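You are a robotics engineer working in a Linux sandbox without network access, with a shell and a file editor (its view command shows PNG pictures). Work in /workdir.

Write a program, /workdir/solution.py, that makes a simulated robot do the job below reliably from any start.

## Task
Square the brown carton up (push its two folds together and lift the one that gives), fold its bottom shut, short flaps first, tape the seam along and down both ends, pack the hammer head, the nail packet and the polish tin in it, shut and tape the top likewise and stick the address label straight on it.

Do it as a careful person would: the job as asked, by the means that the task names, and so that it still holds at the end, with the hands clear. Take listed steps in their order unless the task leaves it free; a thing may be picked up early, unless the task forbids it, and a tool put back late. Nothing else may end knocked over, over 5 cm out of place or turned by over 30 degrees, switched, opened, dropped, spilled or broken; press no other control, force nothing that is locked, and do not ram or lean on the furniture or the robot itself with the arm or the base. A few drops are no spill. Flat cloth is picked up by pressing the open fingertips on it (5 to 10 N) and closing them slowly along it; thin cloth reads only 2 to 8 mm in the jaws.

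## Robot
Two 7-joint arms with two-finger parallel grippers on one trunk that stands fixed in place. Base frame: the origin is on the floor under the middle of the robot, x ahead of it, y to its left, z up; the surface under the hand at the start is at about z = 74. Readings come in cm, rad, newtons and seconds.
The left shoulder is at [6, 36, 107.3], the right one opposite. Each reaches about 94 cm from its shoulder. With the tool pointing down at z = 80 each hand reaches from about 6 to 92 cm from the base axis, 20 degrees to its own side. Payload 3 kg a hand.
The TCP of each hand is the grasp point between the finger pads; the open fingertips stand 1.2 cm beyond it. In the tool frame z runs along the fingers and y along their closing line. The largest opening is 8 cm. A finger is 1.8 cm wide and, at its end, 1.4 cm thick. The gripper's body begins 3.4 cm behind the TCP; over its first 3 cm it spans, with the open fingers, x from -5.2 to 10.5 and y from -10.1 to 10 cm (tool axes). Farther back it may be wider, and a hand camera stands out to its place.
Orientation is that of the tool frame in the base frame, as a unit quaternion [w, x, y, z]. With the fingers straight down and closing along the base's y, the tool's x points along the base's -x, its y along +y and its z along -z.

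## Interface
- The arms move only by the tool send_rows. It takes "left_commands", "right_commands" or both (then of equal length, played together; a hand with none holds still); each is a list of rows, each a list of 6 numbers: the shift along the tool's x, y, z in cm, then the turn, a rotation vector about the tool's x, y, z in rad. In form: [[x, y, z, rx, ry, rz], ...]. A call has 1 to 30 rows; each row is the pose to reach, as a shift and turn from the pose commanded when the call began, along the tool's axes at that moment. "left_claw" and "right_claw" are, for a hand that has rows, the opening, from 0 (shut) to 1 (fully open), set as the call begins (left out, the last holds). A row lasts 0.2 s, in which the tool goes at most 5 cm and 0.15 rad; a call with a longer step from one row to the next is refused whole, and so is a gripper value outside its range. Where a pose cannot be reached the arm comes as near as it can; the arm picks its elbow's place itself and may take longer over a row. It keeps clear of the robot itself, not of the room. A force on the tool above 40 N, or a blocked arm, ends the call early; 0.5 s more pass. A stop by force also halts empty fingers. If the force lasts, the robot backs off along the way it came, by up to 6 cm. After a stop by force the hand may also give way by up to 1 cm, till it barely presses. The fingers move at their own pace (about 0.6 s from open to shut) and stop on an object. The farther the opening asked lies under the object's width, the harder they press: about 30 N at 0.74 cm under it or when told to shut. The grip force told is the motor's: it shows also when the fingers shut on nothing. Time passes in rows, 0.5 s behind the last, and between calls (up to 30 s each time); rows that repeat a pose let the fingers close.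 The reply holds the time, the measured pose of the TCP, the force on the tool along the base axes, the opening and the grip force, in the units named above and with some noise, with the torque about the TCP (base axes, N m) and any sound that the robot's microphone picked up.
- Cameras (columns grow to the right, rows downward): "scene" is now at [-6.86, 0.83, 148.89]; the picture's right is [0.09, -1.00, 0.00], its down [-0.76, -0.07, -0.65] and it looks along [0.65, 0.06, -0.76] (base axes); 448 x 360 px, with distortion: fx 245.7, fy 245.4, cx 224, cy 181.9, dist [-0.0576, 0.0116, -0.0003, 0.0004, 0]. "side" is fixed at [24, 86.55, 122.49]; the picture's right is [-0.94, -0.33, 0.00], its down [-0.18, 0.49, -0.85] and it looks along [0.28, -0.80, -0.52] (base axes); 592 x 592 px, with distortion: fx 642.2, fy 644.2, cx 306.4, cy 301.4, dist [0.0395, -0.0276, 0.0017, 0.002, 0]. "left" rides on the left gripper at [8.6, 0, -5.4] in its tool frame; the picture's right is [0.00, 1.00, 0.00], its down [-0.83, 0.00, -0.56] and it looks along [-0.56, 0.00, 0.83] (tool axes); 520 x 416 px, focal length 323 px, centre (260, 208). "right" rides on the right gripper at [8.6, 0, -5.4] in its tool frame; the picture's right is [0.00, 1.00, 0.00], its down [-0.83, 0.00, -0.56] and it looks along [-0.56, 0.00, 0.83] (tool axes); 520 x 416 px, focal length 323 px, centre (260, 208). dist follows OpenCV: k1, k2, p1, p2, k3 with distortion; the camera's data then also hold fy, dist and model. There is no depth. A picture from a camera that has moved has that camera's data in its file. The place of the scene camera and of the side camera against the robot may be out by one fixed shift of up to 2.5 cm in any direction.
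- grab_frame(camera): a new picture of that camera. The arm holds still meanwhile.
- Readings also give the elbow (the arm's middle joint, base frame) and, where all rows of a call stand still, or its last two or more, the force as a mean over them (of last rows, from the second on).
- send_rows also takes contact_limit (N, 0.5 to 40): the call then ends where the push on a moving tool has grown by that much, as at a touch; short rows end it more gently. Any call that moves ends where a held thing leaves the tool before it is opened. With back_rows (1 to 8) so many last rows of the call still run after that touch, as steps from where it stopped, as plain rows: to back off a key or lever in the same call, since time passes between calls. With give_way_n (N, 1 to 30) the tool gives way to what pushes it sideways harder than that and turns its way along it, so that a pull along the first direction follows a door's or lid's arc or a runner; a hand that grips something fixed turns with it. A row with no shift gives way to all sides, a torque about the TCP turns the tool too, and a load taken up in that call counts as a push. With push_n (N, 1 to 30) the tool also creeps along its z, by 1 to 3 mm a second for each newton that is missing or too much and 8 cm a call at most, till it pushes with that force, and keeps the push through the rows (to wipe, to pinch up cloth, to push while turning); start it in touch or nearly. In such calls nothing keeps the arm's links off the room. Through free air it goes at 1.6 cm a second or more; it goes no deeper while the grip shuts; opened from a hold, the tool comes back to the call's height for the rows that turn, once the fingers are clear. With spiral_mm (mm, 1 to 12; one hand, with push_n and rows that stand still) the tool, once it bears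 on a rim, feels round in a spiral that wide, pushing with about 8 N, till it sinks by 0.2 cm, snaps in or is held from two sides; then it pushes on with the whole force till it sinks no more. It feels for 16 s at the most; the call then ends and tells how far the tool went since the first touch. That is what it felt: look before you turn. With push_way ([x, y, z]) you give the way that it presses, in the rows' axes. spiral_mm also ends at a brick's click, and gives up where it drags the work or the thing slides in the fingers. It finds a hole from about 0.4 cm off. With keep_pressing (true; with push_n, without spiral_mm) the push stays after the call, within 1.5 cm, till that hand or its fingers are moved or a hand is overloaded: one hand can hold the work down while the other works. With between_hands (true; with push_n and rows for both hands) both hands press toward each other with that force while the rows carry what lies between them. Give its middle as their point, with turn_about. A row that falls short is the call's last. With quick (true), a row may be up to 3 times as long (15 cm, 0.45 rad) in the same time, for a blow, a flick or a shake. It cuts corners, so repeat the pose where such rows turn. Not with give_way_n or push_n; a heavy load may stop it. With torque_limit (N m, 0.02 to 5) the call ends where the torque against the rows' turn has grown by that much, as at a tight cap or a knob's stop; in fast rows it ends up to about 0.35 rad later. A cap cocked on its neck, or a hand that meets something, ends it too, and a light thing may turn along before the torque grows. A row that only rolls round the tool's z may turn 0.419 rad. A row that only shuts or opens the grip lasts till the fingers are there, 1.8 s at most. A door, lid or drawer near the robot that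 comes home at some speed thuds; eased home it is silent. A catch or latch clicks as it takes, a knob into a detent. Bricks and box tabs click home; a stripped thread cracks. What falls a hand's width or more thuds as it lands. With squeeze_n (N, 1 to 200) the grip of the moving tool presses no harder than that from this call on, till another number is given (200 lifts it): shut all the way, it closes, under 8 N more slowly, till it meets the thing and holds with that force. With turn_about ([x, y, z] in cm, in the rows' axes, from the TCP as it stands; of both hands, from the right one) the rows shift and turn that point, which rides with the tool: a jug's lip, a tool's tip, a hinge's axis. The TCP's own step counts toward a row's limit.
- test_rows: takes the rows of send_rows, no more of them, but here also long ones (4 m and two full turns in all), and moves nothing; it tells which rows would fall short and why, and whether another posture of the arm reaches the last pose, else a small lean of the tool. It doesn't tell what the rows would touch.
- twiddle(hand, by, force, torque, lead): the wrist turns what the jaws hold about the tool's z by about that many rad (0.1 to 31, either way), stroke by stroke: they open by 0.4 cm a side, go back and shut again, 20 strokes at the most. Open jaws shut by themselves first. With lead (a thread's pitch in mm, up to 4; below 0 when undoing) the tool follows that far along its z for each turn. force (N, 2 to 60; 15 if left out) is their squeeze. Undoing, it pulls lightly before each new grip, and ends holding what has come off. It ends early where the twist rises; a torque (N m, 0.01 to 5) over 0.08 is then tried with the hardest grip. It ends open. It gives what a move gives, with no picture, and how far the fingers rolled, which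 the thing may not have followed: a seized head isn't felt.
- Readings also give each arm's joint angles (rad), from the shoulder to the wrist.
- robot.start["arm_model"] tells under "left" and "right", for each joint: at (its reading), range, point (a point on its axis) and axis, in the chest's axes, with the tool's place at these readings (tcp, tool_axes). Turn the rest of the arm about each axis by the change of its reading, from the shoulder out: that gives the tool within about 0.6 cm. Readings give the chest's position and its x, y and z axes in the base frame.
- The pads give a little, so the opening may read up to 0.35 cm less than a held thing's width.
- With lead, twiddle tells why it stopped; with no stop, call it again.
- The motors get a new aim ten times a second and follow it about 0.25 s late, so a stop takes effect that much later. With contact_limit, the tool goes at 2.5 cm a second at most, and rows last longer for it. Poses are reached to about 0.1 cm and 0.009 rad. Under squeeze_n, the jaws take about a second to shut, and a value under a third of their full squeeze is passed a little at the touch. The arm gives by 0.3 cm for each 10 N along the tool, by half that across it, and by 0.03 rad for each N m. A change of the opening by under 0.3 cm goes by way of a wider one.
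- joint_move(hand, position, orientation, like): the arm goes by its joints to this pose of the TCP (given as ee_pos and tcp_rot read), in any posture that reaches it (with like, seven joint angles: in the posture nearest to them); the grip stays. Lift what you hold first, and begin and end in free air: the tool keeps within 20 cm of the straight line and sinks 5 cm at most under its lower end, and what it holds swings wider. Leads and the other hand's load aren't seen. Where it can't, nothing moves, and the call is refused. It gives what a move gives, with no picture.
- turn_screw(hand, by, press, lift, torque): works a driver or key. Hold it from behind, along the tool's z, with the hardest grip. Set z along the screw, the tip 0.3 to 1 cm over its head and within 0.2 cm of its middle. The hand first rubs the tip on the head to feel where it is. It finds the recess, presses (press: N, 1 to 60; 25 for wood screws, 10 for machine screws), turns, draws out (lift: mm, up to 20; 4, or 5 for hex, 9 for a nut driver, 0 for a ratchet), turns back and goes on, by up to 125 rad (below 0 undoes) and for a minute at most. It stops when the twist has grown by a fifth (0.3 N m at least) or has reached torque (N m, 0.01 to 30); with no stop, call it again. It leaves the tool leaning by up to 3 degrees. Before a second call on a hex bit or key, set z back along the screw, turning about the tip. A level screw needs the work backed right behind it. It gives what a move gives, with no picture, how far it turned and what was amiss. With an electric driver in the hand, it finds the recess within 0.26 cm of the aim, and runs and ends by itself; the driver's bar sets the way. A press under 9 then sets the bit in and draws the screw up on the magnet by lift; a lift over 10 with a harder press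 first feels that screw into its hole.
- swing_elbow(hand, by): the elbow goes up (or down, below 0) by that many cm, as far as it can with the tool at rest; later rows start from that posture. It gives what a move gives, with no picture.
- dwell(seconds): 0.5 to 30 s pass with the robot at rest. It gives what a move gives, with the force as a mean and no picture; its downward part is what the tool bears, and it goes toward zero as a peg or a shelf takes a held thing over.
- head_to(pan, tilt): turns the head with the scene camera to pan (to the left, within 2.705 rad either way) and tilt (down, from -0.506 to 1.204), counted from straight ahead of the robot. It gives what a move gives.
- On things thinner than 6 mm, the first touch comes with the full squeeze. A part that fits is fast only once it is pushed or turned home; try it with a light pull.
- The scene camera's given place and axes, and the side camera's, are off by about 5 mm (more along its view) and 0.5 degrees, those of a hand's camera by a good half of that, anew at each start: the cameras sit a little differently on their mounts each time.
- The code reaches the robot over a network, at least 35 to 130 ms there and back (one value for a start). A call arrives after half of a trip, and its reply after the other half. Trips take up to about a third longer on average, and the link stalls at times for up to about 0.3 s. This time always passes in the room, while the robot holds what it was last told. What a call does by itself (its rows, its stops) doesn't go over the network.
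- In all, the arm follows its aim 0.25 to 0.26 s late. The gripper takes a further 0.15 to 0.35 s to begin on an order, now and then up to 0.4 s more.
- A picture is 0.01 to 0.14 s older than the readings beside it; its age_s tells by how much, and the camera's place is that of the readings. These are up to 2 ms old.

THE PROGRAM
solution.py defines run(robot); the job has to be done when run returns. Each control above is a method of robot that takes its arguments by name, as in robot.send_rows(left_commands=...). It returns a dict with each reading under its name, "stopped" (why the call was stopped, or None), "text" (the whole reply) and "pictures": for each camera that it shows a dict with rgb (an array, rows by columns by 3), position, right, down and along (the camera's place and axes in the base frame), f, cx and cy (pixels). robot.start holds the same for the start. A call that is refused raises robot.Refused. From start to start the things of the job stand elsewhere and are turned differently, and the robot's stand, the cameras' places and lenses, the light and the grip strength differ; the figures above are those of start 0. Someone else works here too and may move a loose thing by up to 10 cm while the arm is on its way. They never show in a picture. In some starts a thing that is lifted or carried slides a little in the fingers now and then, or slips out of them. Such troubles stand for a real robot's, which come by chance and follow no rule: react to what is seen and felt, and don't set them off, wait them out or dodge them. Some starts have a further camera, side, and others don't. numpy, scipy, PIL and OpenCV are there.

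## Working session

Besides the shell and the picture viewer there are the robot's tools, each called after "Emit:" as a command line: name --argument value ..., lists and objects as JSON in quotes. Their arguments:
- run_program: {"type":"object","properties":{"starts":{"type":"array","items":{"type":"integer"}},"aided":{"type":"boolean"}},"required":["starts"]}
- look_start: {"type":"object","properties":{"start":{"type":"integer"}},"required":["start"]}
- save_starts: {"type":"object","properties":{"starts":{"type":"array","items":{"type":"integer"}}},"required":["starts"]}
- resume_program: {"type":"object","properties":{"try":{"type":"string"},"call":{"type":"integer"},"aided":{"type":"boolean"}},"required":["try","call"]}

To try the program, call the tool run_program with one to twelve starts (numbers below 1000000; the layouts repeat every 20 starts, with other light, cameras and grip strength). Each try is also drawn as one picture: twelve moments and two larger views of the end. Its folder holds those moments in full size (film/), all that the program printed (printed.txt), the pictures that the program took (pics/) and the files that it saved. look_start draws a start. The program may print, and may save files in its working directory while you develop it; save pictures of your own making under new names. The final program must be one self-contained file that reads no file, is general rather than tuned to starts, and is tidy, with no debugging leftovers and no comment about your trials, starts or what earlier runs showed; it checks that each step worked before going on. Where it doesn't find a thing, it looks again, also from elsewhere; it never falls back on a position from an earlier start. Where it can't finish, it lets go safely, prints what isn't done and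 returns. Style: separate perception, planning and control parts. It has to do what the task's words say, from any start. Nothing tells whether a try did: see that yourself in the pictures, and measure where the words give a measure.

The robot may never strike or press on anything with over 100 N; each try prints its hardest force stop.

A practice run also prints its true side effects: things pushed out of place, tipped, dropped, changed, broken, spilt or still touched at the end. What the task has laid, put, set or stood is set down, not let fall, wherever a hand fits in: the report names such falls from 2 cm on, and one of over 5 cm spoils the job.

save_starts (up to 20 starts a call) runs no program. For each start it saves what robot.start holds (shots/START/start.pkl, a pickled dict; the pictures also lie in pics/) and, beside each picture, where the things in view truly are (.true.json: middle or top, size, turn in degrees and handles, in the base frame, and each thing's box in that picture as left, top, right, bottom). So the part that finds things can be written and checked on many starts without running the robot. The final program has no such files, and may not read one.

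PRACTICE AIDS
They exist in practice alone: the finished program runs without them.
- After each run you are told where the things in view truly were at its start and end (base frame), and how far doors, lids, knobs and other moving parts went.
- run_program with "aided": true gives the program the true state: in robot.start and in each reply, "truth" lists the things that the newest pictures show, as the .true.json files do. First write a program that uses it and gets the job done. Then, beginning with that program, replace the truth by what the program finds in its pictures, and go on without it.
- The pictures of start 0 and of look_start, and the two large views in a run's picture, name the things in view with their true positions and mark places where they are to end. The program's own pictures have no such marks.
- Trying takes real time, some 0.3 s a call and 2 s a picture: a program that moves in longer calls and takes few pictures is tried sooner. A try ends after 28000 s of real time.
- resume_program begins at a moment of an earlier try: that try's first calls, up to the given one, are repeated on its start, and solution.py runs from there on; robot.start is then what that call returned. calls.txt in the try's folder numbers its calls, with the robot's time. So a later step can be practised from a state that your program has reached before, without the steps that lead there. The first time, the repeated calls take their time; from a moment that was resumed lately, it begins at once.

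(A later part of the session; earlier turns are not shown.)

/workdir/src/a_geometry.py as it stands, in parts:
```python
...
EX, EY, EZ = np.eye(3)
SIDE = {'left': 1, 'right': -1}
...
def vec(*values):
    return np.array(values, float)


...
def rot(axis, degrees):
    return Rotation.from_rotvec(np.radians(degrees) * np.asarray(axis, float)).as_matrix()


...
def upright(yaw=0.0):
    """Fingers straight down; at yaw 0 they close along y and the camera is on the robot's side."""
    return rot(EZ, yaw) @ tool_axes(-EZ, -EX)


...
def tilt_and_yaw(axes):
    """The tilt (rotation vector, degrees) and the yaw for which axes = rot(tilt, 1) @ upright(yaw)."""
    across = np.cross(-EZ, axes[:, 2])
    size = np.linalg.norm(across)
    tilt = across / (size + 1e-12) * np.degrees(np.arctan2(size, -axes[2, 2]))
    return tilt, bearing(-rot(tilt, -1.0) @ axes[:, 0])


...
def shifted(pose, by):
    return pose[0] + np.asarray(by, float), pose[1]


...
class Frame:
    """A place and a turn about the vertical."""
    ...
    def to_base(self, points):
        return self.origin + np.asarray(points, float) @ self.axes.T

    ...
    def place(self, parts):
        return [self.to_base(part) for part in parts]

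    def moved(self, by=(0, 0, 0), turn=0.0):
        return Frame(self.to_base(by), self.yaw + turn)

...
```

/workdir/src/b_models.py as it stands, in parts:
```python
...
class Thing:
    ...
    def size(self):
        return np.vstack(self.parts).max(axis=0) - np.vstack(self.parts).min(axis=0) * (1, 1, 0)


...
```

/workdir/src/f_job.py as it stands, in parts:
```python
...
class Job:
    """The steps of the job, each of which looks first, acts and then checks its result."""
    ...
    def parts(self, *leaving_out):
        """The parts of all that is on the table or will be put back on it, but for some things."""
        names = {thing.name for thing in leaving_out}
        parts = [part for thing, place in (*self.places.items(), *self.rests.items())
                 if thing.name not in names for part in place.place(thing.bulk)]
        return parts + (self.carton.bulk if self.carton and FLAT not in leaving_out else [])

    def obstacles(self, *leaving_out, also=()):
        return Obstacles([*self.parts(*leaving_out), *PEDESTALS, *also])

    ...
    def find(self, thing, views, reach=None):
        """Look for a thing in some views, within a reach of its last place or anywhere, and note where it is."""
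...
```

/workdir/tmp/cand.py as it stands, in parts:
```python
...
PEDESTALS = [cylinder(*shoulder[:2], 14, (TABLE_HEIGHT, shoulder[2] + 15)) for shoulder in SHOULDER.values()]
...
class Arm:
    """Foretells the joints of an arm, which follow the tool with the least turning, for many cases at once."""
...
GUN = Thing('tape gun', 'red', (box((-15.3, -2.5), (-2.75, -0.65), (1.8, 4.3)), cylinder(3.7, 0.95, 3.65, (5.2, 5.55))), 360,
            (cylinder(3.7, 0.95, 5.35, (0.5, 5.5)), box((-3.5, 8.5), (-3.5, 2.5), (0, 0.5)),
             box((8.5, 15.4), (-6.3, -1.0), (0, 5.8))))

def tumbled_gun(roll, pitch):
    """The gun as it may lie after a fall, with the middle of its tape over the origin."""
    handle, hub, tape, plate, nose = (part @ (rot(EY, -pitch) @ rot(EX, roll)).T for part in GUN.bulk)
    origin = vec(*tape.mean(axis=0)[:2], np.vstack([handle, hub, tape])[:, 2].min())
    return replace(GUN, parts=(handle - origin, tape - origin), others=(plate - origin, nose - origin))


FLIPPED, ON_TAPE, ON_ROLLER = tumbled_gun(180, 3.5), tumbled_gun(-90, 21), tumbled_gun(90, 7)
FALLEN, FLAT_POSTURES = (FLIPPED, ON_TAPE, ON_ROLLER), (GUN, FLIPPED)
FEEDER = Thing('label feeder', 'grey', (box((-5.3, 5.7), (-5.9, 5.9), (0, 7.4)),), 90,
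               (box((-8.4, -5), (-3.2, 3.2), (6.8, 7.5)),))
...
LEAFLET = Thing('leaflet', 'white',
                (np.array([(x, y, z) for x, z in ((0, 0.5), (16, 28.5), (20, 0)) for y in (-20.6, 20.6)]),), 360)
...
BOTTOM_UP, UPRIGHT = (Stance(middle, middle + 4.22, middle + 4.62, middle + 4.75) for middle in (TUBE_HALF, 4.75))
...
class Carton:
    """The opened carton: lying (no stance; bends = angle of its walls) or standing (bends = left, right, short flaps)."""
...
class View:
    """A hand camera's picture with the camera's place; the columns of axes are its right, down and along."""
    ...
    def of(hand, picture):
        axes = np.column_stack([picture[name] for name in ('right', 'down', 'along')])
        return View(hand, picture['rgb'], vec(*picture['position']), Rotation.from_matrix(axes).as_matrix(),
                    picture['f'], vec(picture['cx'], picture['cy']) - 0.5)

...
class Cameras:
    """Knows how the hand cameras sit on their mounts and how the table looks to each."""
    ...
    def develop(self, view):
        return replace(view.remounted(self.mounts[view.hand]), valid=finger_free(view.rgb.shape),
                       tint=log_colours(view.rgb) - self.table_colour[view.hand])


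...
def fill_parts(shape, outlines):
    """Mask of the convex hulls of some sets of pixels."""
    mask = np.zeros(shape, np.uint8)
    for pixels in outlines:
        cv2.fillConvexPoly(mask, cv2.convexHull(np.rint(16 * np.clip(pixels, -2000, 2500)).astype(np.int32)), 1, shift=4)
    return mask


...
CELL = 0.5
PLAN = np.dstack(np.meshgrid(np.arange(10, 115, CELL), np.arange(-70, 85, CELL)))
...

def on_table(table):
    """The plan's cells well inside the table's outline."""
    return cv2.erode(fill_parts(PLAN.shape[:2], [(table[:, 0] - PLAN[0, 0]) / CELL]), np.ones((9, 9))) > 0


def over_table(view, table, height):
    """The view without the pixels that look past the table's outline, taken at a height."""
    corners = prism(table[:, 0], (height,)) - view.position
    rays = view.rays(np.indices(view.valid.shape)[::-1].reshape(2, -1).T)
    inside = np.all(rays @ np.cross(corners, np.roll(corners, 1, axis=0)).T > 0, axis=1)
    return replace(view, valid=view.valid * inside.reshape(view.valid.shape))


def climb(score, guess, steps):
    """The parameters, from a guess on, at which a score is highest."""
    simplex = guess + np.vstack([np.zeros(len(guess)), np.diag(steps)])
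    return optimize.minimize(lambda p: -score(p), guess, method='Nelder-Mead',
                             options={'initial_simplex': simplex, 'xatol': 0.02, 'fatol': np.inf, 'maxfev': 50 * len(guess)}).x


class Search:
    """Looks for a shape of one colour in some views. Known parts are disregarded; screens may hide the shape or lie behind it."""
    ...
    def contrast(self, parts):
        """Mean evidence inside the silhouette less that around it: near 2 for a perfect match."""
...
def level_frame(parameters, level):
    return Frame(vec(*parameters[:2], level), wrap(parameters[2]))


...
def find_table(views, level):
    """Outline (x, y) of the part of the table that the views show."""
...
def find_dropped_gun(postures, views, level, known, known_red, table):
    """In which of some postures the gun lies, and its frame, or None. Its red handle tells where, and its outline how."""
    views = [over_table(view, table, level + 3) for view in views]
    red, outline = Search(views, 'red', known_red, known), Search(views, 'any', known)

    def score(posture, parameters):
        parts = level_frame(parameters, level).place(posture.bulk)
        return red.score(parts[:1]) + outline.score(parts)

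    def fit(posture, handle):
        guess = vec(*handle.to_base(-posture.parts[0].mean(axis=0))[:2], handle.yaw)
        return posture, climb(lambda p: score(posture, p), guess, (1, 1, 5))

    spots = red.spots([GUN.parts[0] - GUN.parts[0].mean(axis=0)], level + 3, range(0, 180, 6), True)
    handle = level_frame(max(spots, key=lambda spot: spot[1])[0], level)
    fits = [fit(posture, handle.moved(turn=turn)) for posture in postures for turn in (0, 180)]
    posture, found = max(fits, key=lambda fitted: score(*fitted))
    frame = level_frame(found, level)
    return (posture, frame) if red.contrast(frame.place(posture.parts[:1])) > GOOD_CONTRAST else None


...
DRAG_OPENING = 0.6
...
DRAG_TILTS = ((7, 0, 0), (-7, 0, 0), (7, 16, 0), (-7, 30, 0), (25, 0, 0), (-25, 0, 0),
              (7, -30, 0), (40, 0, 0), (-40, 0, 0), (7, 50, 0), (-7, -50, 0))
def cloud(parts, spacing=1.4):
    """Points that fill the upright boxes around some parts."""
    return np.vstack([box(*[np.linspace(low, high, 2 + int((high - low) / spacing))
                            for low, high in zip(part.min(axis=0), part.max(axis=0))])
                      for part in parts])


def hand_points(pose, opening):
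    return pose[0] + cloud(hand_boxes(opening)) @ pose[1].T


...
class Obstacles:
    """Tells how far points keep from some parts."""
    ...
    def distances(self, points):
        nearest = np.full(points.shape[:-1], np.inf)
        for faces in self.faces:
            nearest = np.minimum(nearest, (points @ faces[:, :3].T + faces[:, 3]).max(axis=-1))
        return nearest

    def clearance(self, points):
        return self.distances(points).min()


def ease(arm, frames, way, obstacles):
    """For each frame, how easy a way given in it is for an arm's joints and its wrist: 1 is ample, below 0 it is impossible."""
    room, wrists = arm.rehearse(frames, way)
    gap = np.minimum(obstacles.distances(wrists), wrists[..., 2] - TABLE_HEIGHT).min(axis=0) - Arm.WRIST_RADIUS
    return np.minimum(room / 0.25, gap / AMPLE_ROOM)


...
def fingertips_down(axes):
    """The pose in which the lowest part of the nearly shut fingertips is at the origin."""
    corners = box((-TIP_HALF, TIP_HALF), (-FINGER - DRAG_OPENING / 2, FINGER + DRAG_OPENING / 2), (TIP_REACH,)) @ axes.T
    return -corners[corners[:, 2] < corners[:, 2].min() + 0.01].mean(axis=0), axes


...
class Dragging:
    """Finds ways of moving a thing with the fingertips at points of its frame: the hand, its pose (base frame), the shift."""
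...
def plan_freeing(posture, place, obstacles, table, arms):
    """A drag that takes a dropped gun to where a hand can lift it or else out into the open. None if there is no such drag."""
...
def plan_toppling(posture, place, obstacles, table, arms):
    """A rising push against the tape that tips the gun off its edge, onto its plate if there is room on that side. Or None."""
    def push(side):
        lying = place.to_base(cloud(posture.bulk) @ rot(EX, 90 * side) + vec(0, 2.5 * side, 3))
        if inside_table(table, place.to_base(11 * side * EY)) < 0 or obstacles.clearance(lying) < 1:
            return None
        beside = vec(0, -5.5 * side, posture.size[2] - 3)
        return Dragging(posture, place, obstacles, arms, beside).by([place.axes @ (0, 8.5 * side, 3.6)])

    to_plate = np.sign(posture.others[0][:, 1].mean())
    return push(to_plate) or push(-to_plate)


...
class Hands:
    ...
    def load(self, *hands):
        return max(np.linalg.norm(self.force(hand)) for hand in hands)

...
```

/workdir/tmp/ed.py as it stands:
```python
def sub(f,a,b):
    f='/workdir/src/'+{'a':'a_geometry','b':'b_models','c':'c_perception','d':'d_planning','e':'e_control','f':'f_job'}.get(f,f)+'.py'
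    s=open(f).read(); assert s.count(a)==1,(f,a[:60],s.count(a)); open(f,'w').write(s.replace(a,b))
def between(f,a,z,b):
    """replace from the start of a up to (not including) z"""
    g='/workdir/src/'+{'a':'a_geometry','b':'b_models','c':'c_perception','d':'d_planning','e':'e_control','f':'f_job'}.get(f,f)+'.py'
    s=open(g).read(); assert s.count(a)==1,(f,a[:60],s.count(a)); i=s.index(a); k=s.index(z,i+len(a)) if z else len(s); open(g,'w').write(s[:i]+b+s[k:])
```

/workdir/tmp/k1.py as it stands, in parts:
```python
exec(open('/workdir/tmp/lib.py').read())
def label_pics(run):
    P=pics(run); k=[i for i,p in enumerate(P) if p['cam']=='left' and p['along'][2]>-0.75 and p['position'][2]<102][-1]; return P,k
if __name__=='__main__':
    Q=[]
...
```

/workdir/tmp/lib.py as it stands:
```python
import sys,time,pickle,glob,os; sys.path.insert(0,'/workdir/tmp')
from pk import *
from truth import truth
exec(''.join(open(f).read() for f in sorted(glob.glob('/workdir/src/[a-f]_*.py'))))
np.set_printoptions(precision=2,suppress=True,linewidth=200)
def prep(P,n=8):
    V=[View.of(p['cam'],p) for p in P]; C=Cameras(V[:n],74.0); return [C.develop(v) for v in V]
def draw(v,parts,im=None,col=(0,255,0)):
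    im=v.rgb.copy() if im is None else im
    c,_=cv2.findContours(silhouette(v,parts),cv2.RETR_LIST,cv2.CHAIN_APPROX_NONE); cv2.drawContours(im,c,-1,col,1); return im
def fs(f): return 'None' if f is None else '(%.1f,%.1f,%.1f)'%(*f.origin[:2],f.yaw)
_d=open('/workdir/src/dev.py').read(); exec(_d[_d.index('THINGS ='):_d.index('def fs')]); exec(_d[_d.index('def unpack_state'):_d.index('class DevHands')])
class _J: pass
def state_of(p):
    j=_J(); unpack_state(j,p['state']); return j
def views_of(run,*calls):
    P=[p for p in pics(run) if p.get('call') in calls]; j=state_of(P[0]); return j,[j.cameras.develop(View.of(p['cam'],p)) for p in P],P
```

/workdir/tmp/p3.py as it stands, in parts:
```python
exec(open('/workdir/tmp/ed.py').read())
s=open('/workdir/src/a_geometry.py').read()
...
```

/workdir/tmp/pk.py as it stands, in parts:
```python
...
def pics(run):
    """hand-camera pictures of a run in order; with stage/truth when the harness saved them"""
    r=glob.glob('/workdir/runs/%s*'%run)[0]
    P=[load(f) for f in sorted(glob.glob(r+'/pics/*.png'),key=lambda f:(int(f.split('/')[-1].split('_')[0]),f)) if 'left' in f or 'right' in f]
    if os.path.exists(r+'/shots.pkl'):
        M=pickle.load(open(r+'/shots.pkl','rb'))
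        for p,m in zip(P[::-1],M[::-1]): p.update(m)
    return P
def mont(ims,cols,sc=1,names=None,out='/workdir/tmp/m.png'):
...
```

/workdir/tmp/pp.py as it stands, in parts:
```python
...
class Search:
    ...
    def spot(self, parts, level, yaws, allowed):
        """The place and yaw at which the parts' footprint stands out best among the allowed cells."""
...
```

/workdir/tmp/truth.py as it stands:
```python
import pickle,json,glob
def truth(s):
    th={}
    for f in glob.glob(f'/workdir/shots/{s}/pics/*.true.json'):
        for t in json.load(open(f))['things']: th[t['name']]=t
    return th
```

View /workdir/tmp/m.png

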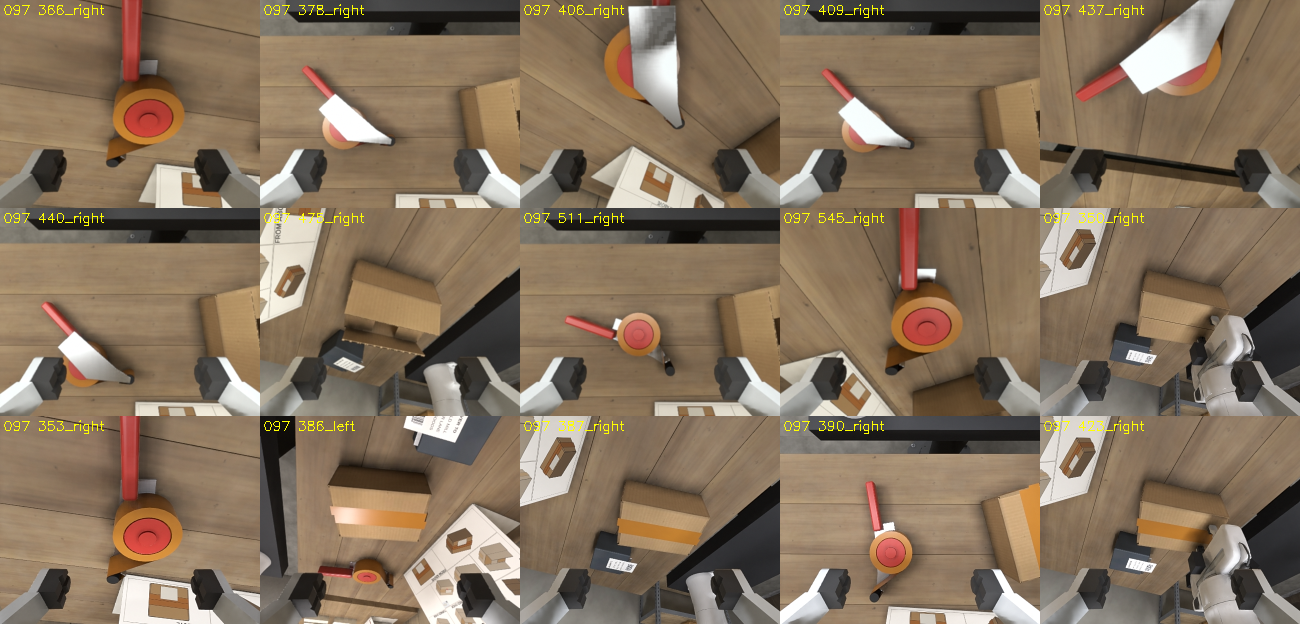

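```bash
cd /workdir && cat > tmp/p4.py <<'E'
exec(open('/workdir/tmp/ed.py').read())
sub('c','''    """In which of some postures the gun lies, and its frame, or None. Its red handle tells where, and its outline how."""
    views = [over_table(view, table, level + 3) for view in views]
    red, outline = Search(views, 'red', known_red, known), Search(views, 'any', known)
''','''    """In which of some postures the gun lies, and its frame, or None.

    Its red handle, which may stand out over the table's edge, tells where, and its outline against the table tells how.
    """
    red = Search(views, 'red', known_red, known)
    outline = Search([over_table(view, table, level + 3) for view in views], 'any', known)
''')
sub('c',"level + 3, range(0, 180, 6), True)","level + 3, range(0, 180, 6), on_table(table, -12))")
sub('c','''def on_table(table):
    """The plan's cells well inside the table's outline."""
    return cv2.erode(fill_parts(PLAN.shape[:2], [(table[:, 0] - PLAN[0, 0]) / CELL]), np.ones((9, 9))) > 0
''','''def on_table(table, margin=2):
    """The plan's cells that lie inside the table's outline by a margin; a negative one reaches beyond it."""
    cells = fill_parts(PLAN.shape[:2], [(table[:, 0] - PLAN[0, 0]) / CELL])
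    return (cv2.erode if margin > 0 else cv2.dilate)(cells, None, iterations=round(abs(margin) / CELL)) > 0
''')
E
python tmp/p4.py; cat > tmp/p5.py <<'E'
exec(open('/workdir/tmp/lib.py').read())
from arm import M,CH
A={h:Arm(M[h],CH) for h in SIDE}
def setup(run):
    P=pics(run); V=[View.of(p['cam'],p) for p in P]; C=Cameras(V[:10],74.0); D=[C.develop(v) for v in V[:10]]
    j=Job.__new__(Job); j.arms=A; j.places={}; j.rests={}; j.carton=j.expected=None; j.pinning=False; j.cameras=C; j.table=find_table(D,74.0)
    for t in (LEAFLET,FEEDER,GUN): j.find(t,D)
    j.rests[GUN]=j.places[GUN]
    return j,V,P
if __name__=='__main__':
    j,V,P=setup('097_start312'); j.carton=Carton(Frame(vec(44.4,9.6,74),12),(28,28,88),UPRIGHT)
    print(j.table[:,0].min(0),j.table[:,0].max(0))
    for k in (-78,-62):
        views=[j.cameras.develop(v) for v in V[k:k+14]]; t=time.time()
        r=find_dropped_gun((GUN,*FALLEN),views,74.0,j.parts(GUN),(),j.table); print(P[k]['name'],r and ((GUN,*FALLEN).index(r[0]),fs(r[1])),time.time()-t)
    if r:
        mont([draw(v,r[1].place(r[0].bulk)) for v in (views[1],views[6],views[9])],3,0.8)
        for plan in (plan_freeing,plan_toppling):
            t=time.time(); x=plan(r[0],r[1],j.obstacles(GUN),j.table,A); print(plan.__name__,x and (x[0],x[1][0],tilt_and_yaw(x[1][1]),x[2]),time.time()-t)
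E
python tmp/p5.py
```

```text
[ 23.5 -67. ] [93.5 69. ]
/workdir/runs/097_start312/pics/400_left.png None 2.12469220161438
/workdir/runs/097_start312/pics/426_left.png None 2.1603050231933594
```

View /workdir/tmp/m.png

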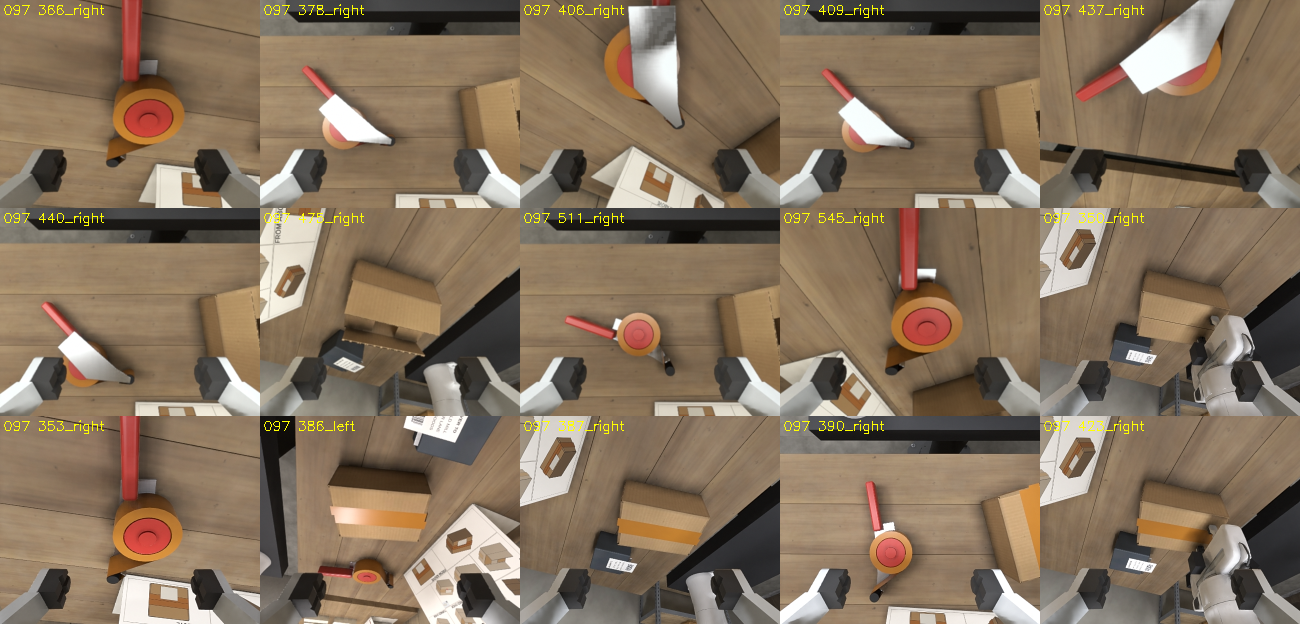

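```bash
cd /workdir && cat > tmp/p6.py <<'E'
__name__='x'
exec(open('/workdir/tmp/p5.py').read())
j,V,P=setup('097_start312'); j.carton=Carton(Frame(vec(44.4,9.6,74),12),(28,28,88),UPRIGHT)
views=[j.cameras.develop(v) for v in V[-78:-64]]; known=j.parts(GUN); level=74.; table=j.table
red = Search(views, 'red', (), known); outline = Search([over_table(view, table, level + 3) for view in views], 'any', known)
spots = list(red.spots([GUN.parts[0] - GUN.parts[0].mean(axis=0)], level + 3, range(0, 180, 6), on_table(table,-12)))
print(sorted([(round(float(s[1]),2),s[0].tolist()) for s in spots])[-5:])
handle = level_frame(max(spots, key=lambda spot: spot[1])[0], level)
def score(posture, parameters):
    parts = level_frame(parameters, level).place(posture.bulk)
    return red.score(parts[:1]) + outline.score(parts)
R=[]
for k,posture in enumerate((GUN,*FALLEN)):
    for turn in (0,180):
        h=handle.moved(turn=turn); g=vec(*h.to_base(-posture.parts[0].mean(axis=0))[:2], h.yaw); p=climb(lambda p: score(posture, p), g, (1, 1, 5))
        print(k,turn,p,round(score(posture,p)),red.contrast(level_frame(p,level).place(posture.parts[:1]))); R.append((score(posture,p),level_frame(p,level).place(posture.bulk)))
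b=max(R,key=lambda r:r[0])[1]
I=[1,4,6,7]
mont([draw(views[i],b) for i in I]+[np.uint8(127+127*red.maps[i]) for i in I],4,0.6)
E
python tmp/p6.py
```

```text
[(0.82, [25.0, -23.0, 0.0]), (0.86, [23.5, -23.0, 24.0]), (0.87, [25.0, -23.0, 6.0]), (0.88, [25.0, -22.5, 12.0]), (0.91, [23.0, -23.0, 18.0])]
0 0 [ 22.92 -21.31  20.54] 10433 0.2392125010769536
0 180 [ 15.47 -27.85 201.5 ] 1937 0.8226768745667559
1 0 [ 25.91 -20.94 -23.52] 9198 0.03266090548062128
1 180 [  9.9  -26.24 205.6 ] 1760 0.8894435524428526
2 0 [ 31.47 -21.2   11.65] 14694 0.6615085211905326
2 180 [ 10.22 -28.05 201.88] 1637 0.889134859528655
3 0 [ 26.87 -22.09   9.85] 12068 0.35535677807390265
3 180 [ 10.51 -27.74 200.97] 1723 0.9182080931403147
```

View /workdir/tmp/m.png

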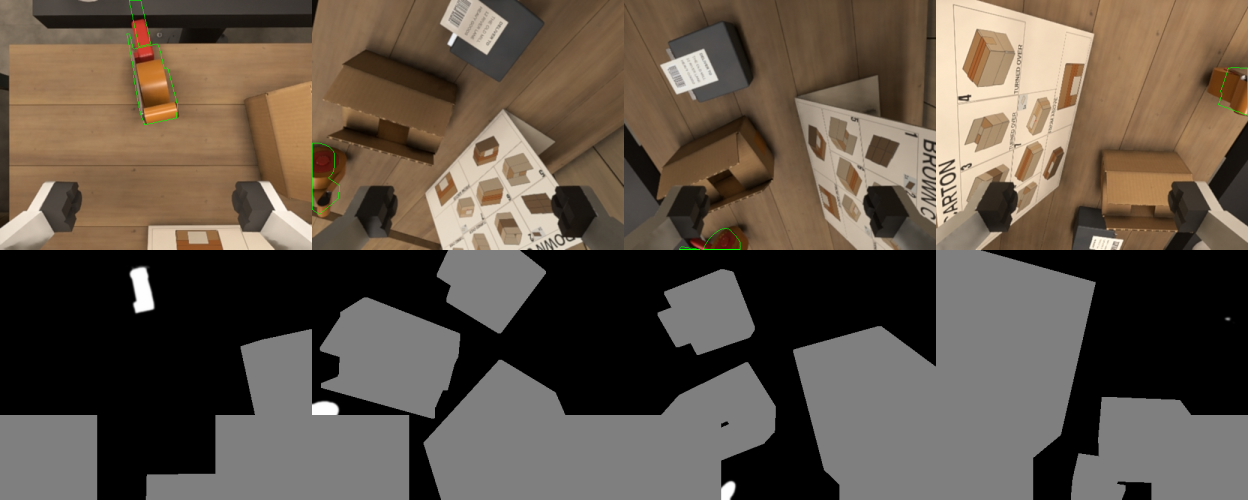

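```bash
cd /workdir && cat > tmp/p7.py <<'E'
exec(open('/workdir/tmp/ed.py').read())
sub('b','''def tumbled_gun(roll, pitch):''','''def tumbled_gun(roll, pitch, handle_borne=True):''')
sub('b',"np.vstack([handle, hub, tape])[:, 2].min())","np.vstack([hub, tape] + [handle] * handle_borne)[:, 2].min())")
sub('b','''FALLEN, FLAT_POSTURES = (FLIPPED, ON_TAPE, ON_ROLLER), (GUN, FLIPPED)''','''OVER_EDGE = tumbled_gun(-90, 36, handle_borne=False)       # on its tape, with the handle hanging over the table's edge
FALLEN, FLAT_POSTURES = (FLIPPED, ON_TAPE, ON_ROLLER, OVER_EDGE), (GUN, FLIPPED)''')
E
python tmp/p7.py; sed -i 's/enumerate((GUN,\*FALLEN))/enumerate([tumbled_gun(-90,p,False) for p in (21,28,32,36,40,45)])/; s/for turn in (0,180)/for turn in (0,)/' tmp/p6.py; python tmp/p6.py; python tmp/p5.py
```

```text
[(0.82, [25.0, -23.0, 0.0]), (0.86, [23.5, -23.0, 24.0]), (0.87, [25.0, -23.0, 6.0]), (0.88, [25.0, -22.5, 12.0]), (0.91, [23.0, -23.0, 18.0])]
0 0 [ 31.47 -21.2   11.65] 14694 0.6615085211905326
1 0 [ 32.31 -20.99  11.86] 15673 0.9113307707402476
2 0 [ 32.85 -20.82  11.23] 16423 1.103336251148503
3 0 [ 33.47 -20.64  10.68] 17296 1.1950366129357022
4 0 [ 34.04 -20.52  10.2 ] 17769 0.9416087960684172
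5 0 [ 34.6  -20.35   9.65] 17397 0.5157078343442159
[ 23.5 -67. ] [93.5 69. ]
/workdir/runs/097_start312/pics/400_left.png (4, '(33.5,-20.6,10.7)') 2.760181188583374
/workdir/runs/097_start312/pics/426_left.png (4, '(33.4,-20.7,11.4)') 2.774033546447754
plan_freeing None 3.982064723968506
plan_toppling None 0.0046732425689697266
```

View /workdir/tmp/m.png

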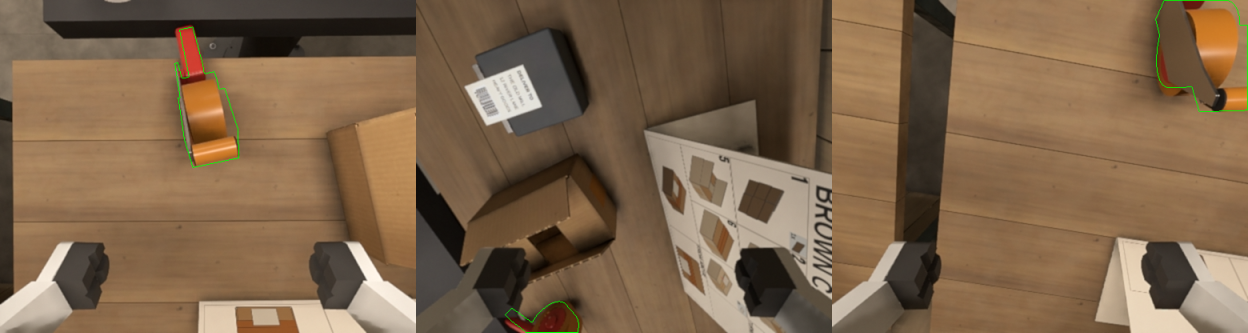

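```bash
cd /workdir && grep -n "DRAG_TILTS\|DRAG_OPENING =" src/*.py | head -4; sed -n 1,58p src/b_models.py; cat > tmp/p8.py <<'E'
__name__='x'
exec(open('/workdir/tmp/p5.py').read())
j,V,P=setup('097_start312'); j.carton=Carton(Frame(vec(44.4,9.6,74),12),(28,28,88),UPRIGHT)
pickle.dump(dict(table=j.table,parts=j.parts(GUN)),open('tmp/w312.pkl','wb'))
O=j.obstacles(GUN); f=Frame(vec(33.5,-20.6,74),11)
for posture in (ON_TAPE,OVER_EDGE):
    print([ (p.min(0),p.max(0)) for p in posture.bulk])
    D=Dragging(posture,f,O,A,posture.size[2]*EZ); print(len(D.holds),[(h,tilt_and_yaw(p[1]),r) for h,p,r in D.holds[:5]])
    print(O.clearance(f.to_base(cloud(posture.bulk))))
    frames = [f.moved(posture.size[2]*EZ, turn) for turn in range(0, 360, 30)]; itself = Obstacles(f.place(posture.bulk))
    for hand, tilt in itertools.product(A, DRAG_TILTS):
        pose = fingertips_down(rot(tilt, 1.0) @ upright())
        e=ease(A[hand], frames, [shifted(pose, 14 * EZ), pose], O); m=[]
        for fr in frames:
            pts=hand_points(fr.pose(pose), DRAG_OPENING); m.append((itself.distances(pts)-np.interp(np.linalg.norm(pts - fr.origin, axis=1), (3, 6), (-0.3, 1.0))).min())
        if posture is OVER_EDGE: print(hand,tilt,e.round(1),np.round(m,1))
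E
python tmp/p8.py
```

```text
src/d_planning.py:291:DRAG_OPENING = 0.6
src/d_planning.py:293:DRAG_TILTS = ((7, 0, 0), (-7, 0, 0), (7, 16, 0), (-7, 30, 0), (25, 0, 0), (-25, 0, 0),
src/d_planning.py:504:        for hand, tilt in itertools.product(self.arms, DRAG_TILTS):


# ======================================================================================================
# Models: a part is the corners of a convex solid, in a frame that stands on the table under its thing
# ======================================================================================================

TABLE_HEIGHT = 74.0
SHOULDER = {hand: vec(6, 36 * side, 107.3) for hand, side in SIDE.items()}
CAMERA_AT, CAMERA_TILT = vec(8.6, 0, -5.4), 34.2


def box(xs, ys, zs):
    return np.array(list(itertools.product(xs, ys, zs)), float)


def prism(outline, zs):
    return np.array([(x, y, z) for x, y in outline for z in zs], float)


def cylinder(x, y, radius, zs):
    return prism([(x + radius * cos(a), y + radius * sin(a)) for a in range(0, 360, 15)], zs)


PEDESTALS = [cylinder(*shoulder[:2], 14, (TABLE_HEIGHT, shoulder[2] + 15)) for shoulder in SHOULDER.values()]


def hand_boxes(opening):
    """Fingers, body, motor, camera and wrist, in the tool frame."""
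    inner = opening / 2
    fingers = [box((-TIP_HALF, TIP_HALF), (side * inner, side * (inner + thickness)), zs)
               for side in (1, -1) for thickness, zs in ((FINGER, (-1, TIP_REACH)), (2.9, (-3.4, -1)))]
    return fingers + [box((-2.7, 2.7), (-10.2, 10.2), (-10, -3.4)), box((-5.2, -2.7), (-1.7, 1.7), (-7.8, -4.2)),
                      box((4.0, 11.2), (-2.2, 2.2), (-8, -4.7)), box((-4.2, 4.2), (-4.2, 4.2), (-20, -10.5))]


def hand_parts(pose, opening):
    return [pose[0] + part @ pose[1].T for part in hand_boxes(opening)]


class Arm:
    """Foretells the joints of an arm, which follow the tool with the least turning, for many cases at once."""

    EASY = vec(0.0, -0.3, 0.0, 2.3, 0.0, 1.05, -0.7)
    LEVER = 30.0            # cm that a radian of the tool's turn counts for
    STRETCHED = 0.8         # rad of the elbow, below which the arm is too straight to be guided well
    WRIST_RADIUS = 6.0

    def __init__(self, model, chest):
        self.rest, self.range = vec(*model['at']), np.array(model['range'])
        self.range[3, 0] = self.STRETCHED
        self.points, self.axes = np.array(model['point']) + chest, unit(model['axis'])
        self.tool = vec(*model['tcp']) + chest, np.array(model['tool_axes']).T

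    def rehearse(self, frames, way):
        """For a way given in each of some frames: the least room (rad) that the joints keep, and the wrist's places."""
        origins, turns = np.array([frame.origin for frame in frames]), np.array([frame.axes for frame in frames])
        heading = bearing((origins + turns @ way[0][0] - self.points[0]).T)
        yaw = tilt_and_yaw(way[0][1])[1] + np.array([frame.yaw for frame in frames])
[(array([-19.06,  -1.2 ,   0.01]), array([-6.36,  1.3 ,  6.55])), (array([-5.32, -2.5 ,  0.  ]), array([ 5.32,  2.5 , 10.64])), (array([-8.32, -3.  ,  1.29]), array([ 5.04, -2.5 , 11.2 ])), (array([ 1.88, -3.  ,  8.86]), array([10.22,  2.8 , 16.28]))]
10 [('left', (array([ -3.82, -17.04,   0.  ]), np.float64(-169.00000000000003)), 0.75), ('left', (array([ 12.6 , -28.11,   0.  ]), np.float64(-169.00000000000003)), 0.75), ('left', (array([ 24.96, -18.05,   0.  ]), np.float64(-139.0)), 0.75), ('left', (array([-30.19, -26.24,   0.  ]), np.float64(-139.0)), 0.75), ('left', (array([-22.9, -45. ,   0. ]), np.float64(161.0)), 0.75)]
0.004494265618106397
[(array([-17.55,  -1.2 ,  -4.55]), array([-5.96,  1.3 ,  4.67])), (array([-5.32, -2.5 ,  0.  ]), array([ 5.32,  2.5 , 10.64])), (array([-8.44, -3.  , -0.17]), array([ 4.79, -2.5 , 11.74])), (array([-0.38, -3.  ,  9.72]), array([ 8.32,  2.8 , 18.06]))]
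0 []
1.1413760707754577
left (7, 0, 0) [ 2.9  1.1 -0.9  0.5  2.5  4.3  4.4  4.4  4.3  4.2  4.1  4. ] [-2.2 -2.3 -3.2 -3.2 -3.2 -2.3 -2.  -2.2 -2.6 -3.3 -2.5 -2.2]
left (-7, 0, 0) [ 3.2  0.8 -1.6  1.3  3.4  4.   3.9  3.9  4.   4.1  4.2  4.3] [-2.2 -2.2 -2.6 -3.3 -2.5 -2.2 -2.  -2.3 -3.2 -3.2 -3.2 -2.3]
left (7, 16, 0) [ 3.6  2.   0.  -0.6  2.7  3.6  4.2  4.   3.5  3.1  3.   3.2] [-3.1 -2.8 -2.9 -3.1 -2.4 -1.8 -1.1 -1.6 -2.7 -3.3 -2.9 -3. ]
left (-7, 30, 0) [3.7 3.3 1.3 0.2 2.9 3.8 3.  1.8 2.2 1.6 1.8 2.6] [-3.2 -3.2 -3.3 -3.2 -2.1 -1.  -0.5 -1.1 -2.3 -2.9 -3.3 -3.2]
left (25, 0, 0) [ 2.4  1.2 -0.4 -0.7  0.7  2.4  2.7  2.7  3.9  4.   3.   2.9] [-2.2 -2.7 -3.  -2.9 -3.2 -2.6 -1.8 -1.6 -2.5 -2.5 -2.5 -1.7]
left (-25, 0, 0) [ 2.7 -0.7 -3.9  2.6  3.   2.9  2.4  2.4  2.9  3.7  4.4  3.9] [-2.2 -1.7 -2.5 -2.5 -2.5 -1.5 -2.1 -2.6 -3.  -2.9 -3.2 -2.7]
left (7, -30, 0) [ 0.5 -0.7 -1.9  1.1  1.8  2.6  3.7  4.3  3.3  1.8  2.9  1.6] [-0.5 -1.1 -2.3 -2.9 -3.3 -3.2 -3.1 -3.2 -3.3 -3.2 -2.1 -1. ]
left (40, 0, 0) [ 0.5  0.5 -0.4 -1.2 -0.5  0.1 -0.6  2.3  3.7  2.8  0.9  1.2] [-2.1 -3.  -3.2 -3.1 -3.1 -2.5 -1.6 -1.5 -1.7 -1.6 -1.7 -1.5]
left (-40, 0, 0) [ 2.3 -6.9 -6.2  2.8  0.9  1.2  0.5  0.5  1.8  3.2  4.4  3.7] [-2.1 -1.5 -1.7 -1.6 -1.7 -1.5 -1.6 -2.5 -3.1 -3.1 -3.2 -2.8]
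left (7, 50, 0) [ 2.7  3.9  3.3 -7.3  0.8  3.6  1.9 -0.4 -0.2 -4.  -4.   0.4] [-3.4 -3.2 -3.  -2.4 -1.  -0.3  0.  -0.9 -1.9 -3.1 -3.3 -3.2]
left (-7, -50, 0) [-1.5 -1.8 -2.4 -4.  -4.   0.4  2.7  4.3  3.4  2.4 -3.  -1.6] [ 0.  -0.9 -1.9 -3.1 -3.3 -3.2 -3.4 -3.2 -3.  -2.4 -1.  -0.3]
right (7, 0, 0) [ 0.2  0.2  0.3  0.3  0.3  0.3  0.2  0.2 -2.1  0.1  0.1  0.1] [-2.2 -2.3 -3.2 -3.2 -3.2 -2.3 -2.  -2.2 -2.6 -3.3 -2.5 -2.2]
right (-7, 0, 0) [ 0.2  0.2  0.1  0.1  0.1  0.1  0.2  0.2 -1.4  0.3  0.3  0.3] [-2.2 -2.2 -2.6 -3.3 -2.5 -2.2 -2.  -2.3 -3.2 -3.2 -3.2 -2.3]
right (7, 16, 0) [ 0.8  0.9  0.8  0.6  0.3 -0.  -0.6 -0.9 -0.8 -0.   0.3  0.6] [-3.1 -2.8 -2.9 -3.1 -2.4 -1.8 -1.1 -1.6 -2.7 -3.3 -2.9 -3. ]
right (-7, 30, 0) [ 1.6  1.6  1.3  0.8  0.2 -1.2 -2.3 -2.4 -4.7  0.2  0.9  1.3] [-3.2 -3.2 -3.3 -3.2 -2.1 -1.  -0.5 -1.1 -2.3 -2.9 -3.3 -3.2]
right (25, 0, 0) [ 0.1  0.6  1.   1.2  1.2  1.   0.7  0.2 -4.6 -1.5 -1.6 -0.8] [-2.2 -2.7 -3.  -2.9 -3.2 -2.6 -1.8 -1.6 -2.5 -2.5 -2.5 -1.7]
right (-25, 0, 0) [ 0.7  0.2 -0.6 -1.5 -1.6 -0.8 -0.2 -1.4 -0.5  1.1  1.2  1. ] [-2.2 -1.7 -2.5 -2.5 -2.5 -1.5 -2.1 -2.6 -3.  -2.9 -3.2 -2.7]
right (7, -30, 0) [-2.3 -2.4 -1.2  0.2  0.9  1.3  1.6  1.6 -3.4 -2.6 -1.8 -1.2] [-0.5 -1.1 -2.3 -2.9 -3.3 -3.2 -3.1 -3.2 -3.3 -3.2 -2.1 -1. ]
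right (40, 0, 0) [ 0.2  1.   1.6  2.   2.   1.7  1.2  0.4 -5.9 -2.9 -3.1 -1.9] [-2.1 -3.  -3.2 -3.1 -3.1 -2.5 -1.6 -1.5 -1.7 -1.6 -1.7 -1.5]
right (-40, 0, 0) [ 1.2  0.4 -1.4 -2.9 -3.1 -1.9 -1.6 -2.3 -0.   1.3  2.   1.7] [-2.1 -1.5 -1.7 -1.6 -1.7 -1.5 -1.6 -2.5 -3.1 -3.1 -3.2 -2.8]
right (7, 50, 0) [ 2.6  2.7  2.3  1.6  0.6 -1.5 -3.9 -4.  -2.5  0.2  1.3  2.1] [-3.4 -3.2 -3.  -2.4 -1.  -0.3  0.  -0.9 -1.9 -3.1 -3.3 -3.2]
right (-7, -50, 0) [-3.9 -4.  -2.5  0.2  1.3  2.1  2.   1.4  0.4 -2.6 -2.1 -1.5] [ 0.  -0.9 -1.9 -3.1 -3.3 -3.2 -3.4 -3.2 -3.  -2.4 -1.  -0.3]
```

```bash
cd /workdir && cat > tmp/p9.py <<'E'
exec(open('/workdir/tmp/ed.py').read())
sub('d','''        lying = place.to_base(cloud(posture.bulk) @ rot(EX, 90 * side) + vec(0, 2.5 * side, 3))''','''        lying = place.to_base(body @ rot(EX, 90 * side) + vec(0, 2.5 * side, 3))''')
sub('d','''    to_plate = np.sign(posture.others[0][:, 1].mean())
''','''    body, to_plate = cloud(posture.bulk), np.sign(posture.others[0][:, 1].mean())
    body = body[Obstacles(posture.bulk).distances(body) < 0.7]
''')
E
python tmp/p9.py; cat > tmp/p10.py <<'E'
exec(open('/workdir/tmp/lib.py').read())
from arm import M,CH
A={h:Arm(M[h],CH) for h in SIDE}
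W=pickle.load(open('tmp/w312.pkl','rb')); O=Obstacles([*W['parts'],*PEDESTALS])
for f in (Frame(vec(33.5,-20.6,74),11),Frame(vec(33.5,-26,74),11),Frame(vec(31.5,-26,74),25),Frame(vec(35,-22,74),-10)):
  for plan in (plan_freeing,plan_toppling):
    t=time.time(); x=plan(OVER_EDGE,f,O,W['table'],A); print(fs(f),plan.__name__,x and (x[0],x[1][0],tilt_and_yaw(x[1][1]),x[2]),time.time()-t)
f=Frame(vec(31,-27,74),-25); x=plan_freeing(GUN,f,O,W['table'],A); print(x and (x[0],x[1][0],tilt_and_yaw(x[1][1]),x[2]))
E
python tmp/p10.py; cat build.py
```

```text
(33.5,-20.6,11.0) plan_freeing None 3.9242656230926514
(33.5,-20.6,11.0) plan_toppling ('left', array([ 30.88, -15.08,  83.27]), (array([-50.42,  -2.67,   0.  ]), np.float64(-78.99999999999999)), array([ 1.62, -8.34,  3.6 ])) 0.5384776592254639
(33.5,-26.0,11.0) plan_freeing None 5.44269323348999
(33.5,-26.0,11.0) plan_toppling None 0.0030307769775390625
(31.5,-26.0,25.0) plan_freeing None 4.998357057571411
(31.5,-26.0,25.0) plan_toppling None 0.0030519962310791016
(35.0,-22.0,-10.0) plan_freeing ('left', array([ 34.32, -23.42,  86.27]), (array([-15.58, -48.02,   0.  ]), np.float64(170.0)), array([2.9 , 0.78, 0.  ])) 2.3044381141662598
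(35.0,-22.0,-10.0) plan_toppling ('right', array([ 34.54, -15.9 ,  83.27]), (array([-48.02,  15.58,   0.  ]), np.float64(80.0)), array([-1.48, -8.37,  3.6 ])) 0.530604362487793
('left', array([ 30.35, -28.4 ,  80.95]), (array([-6.34,  2.96,  0.  ]), np.float64(155.0)), array([23.,  0.,  0.]))
"""python build.py final | dev [tries=N] [last=K] [from=RUN:STEP]"""
import sys, glob, pickle
src = ''.join(open(f).read() for f in sorted(glob.glob('/workdir/src/[a-f]_*.py')))
if sys.argv[1] == 'dev':
    o = dict(a.split('=') for a in sys.argv[2:]); R = None
    if 'from' in o:
        run, step = o['from'].split(':'); R = pickle.load(open(glob.glob('/workdir/runs/%s*' % run)[0] + '/states.pkl', 'rb'))[int(step)]
        print('resume', glob.glob('/workdir/runs/%s*' % run)[0].split('/')[-1], 'call', R['call'])
    src += '\nARM_MODEL = %r\n' % pickle.load(open('/workdir/shots/0/start.pkl', 'rb'))['arm_model']
    src += open('/workdir/src/dev.py').read() + '\nIDROPS = %s' % o.get('idrops', 0) + '\nDROPS, JOINTS, TRIES, LAST, RESUME, FILM = %s, %s, %s, %s, %r, %r\n' % (o.get('drops', 0), o.get('joints', 0), o.get('tries', 1), o.get('last', 99), R, (o.get('film', '').split(','), int(o.get('rows', 8)), o.get('cam', 'scene')))
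open('/workdir/solution.py', 'w').write(src); compile(src, 'solution.py', 'exec')
```

```bash
cd /workdir; python build.py dev tries=8 joints=1
```

```text
(no output)
```

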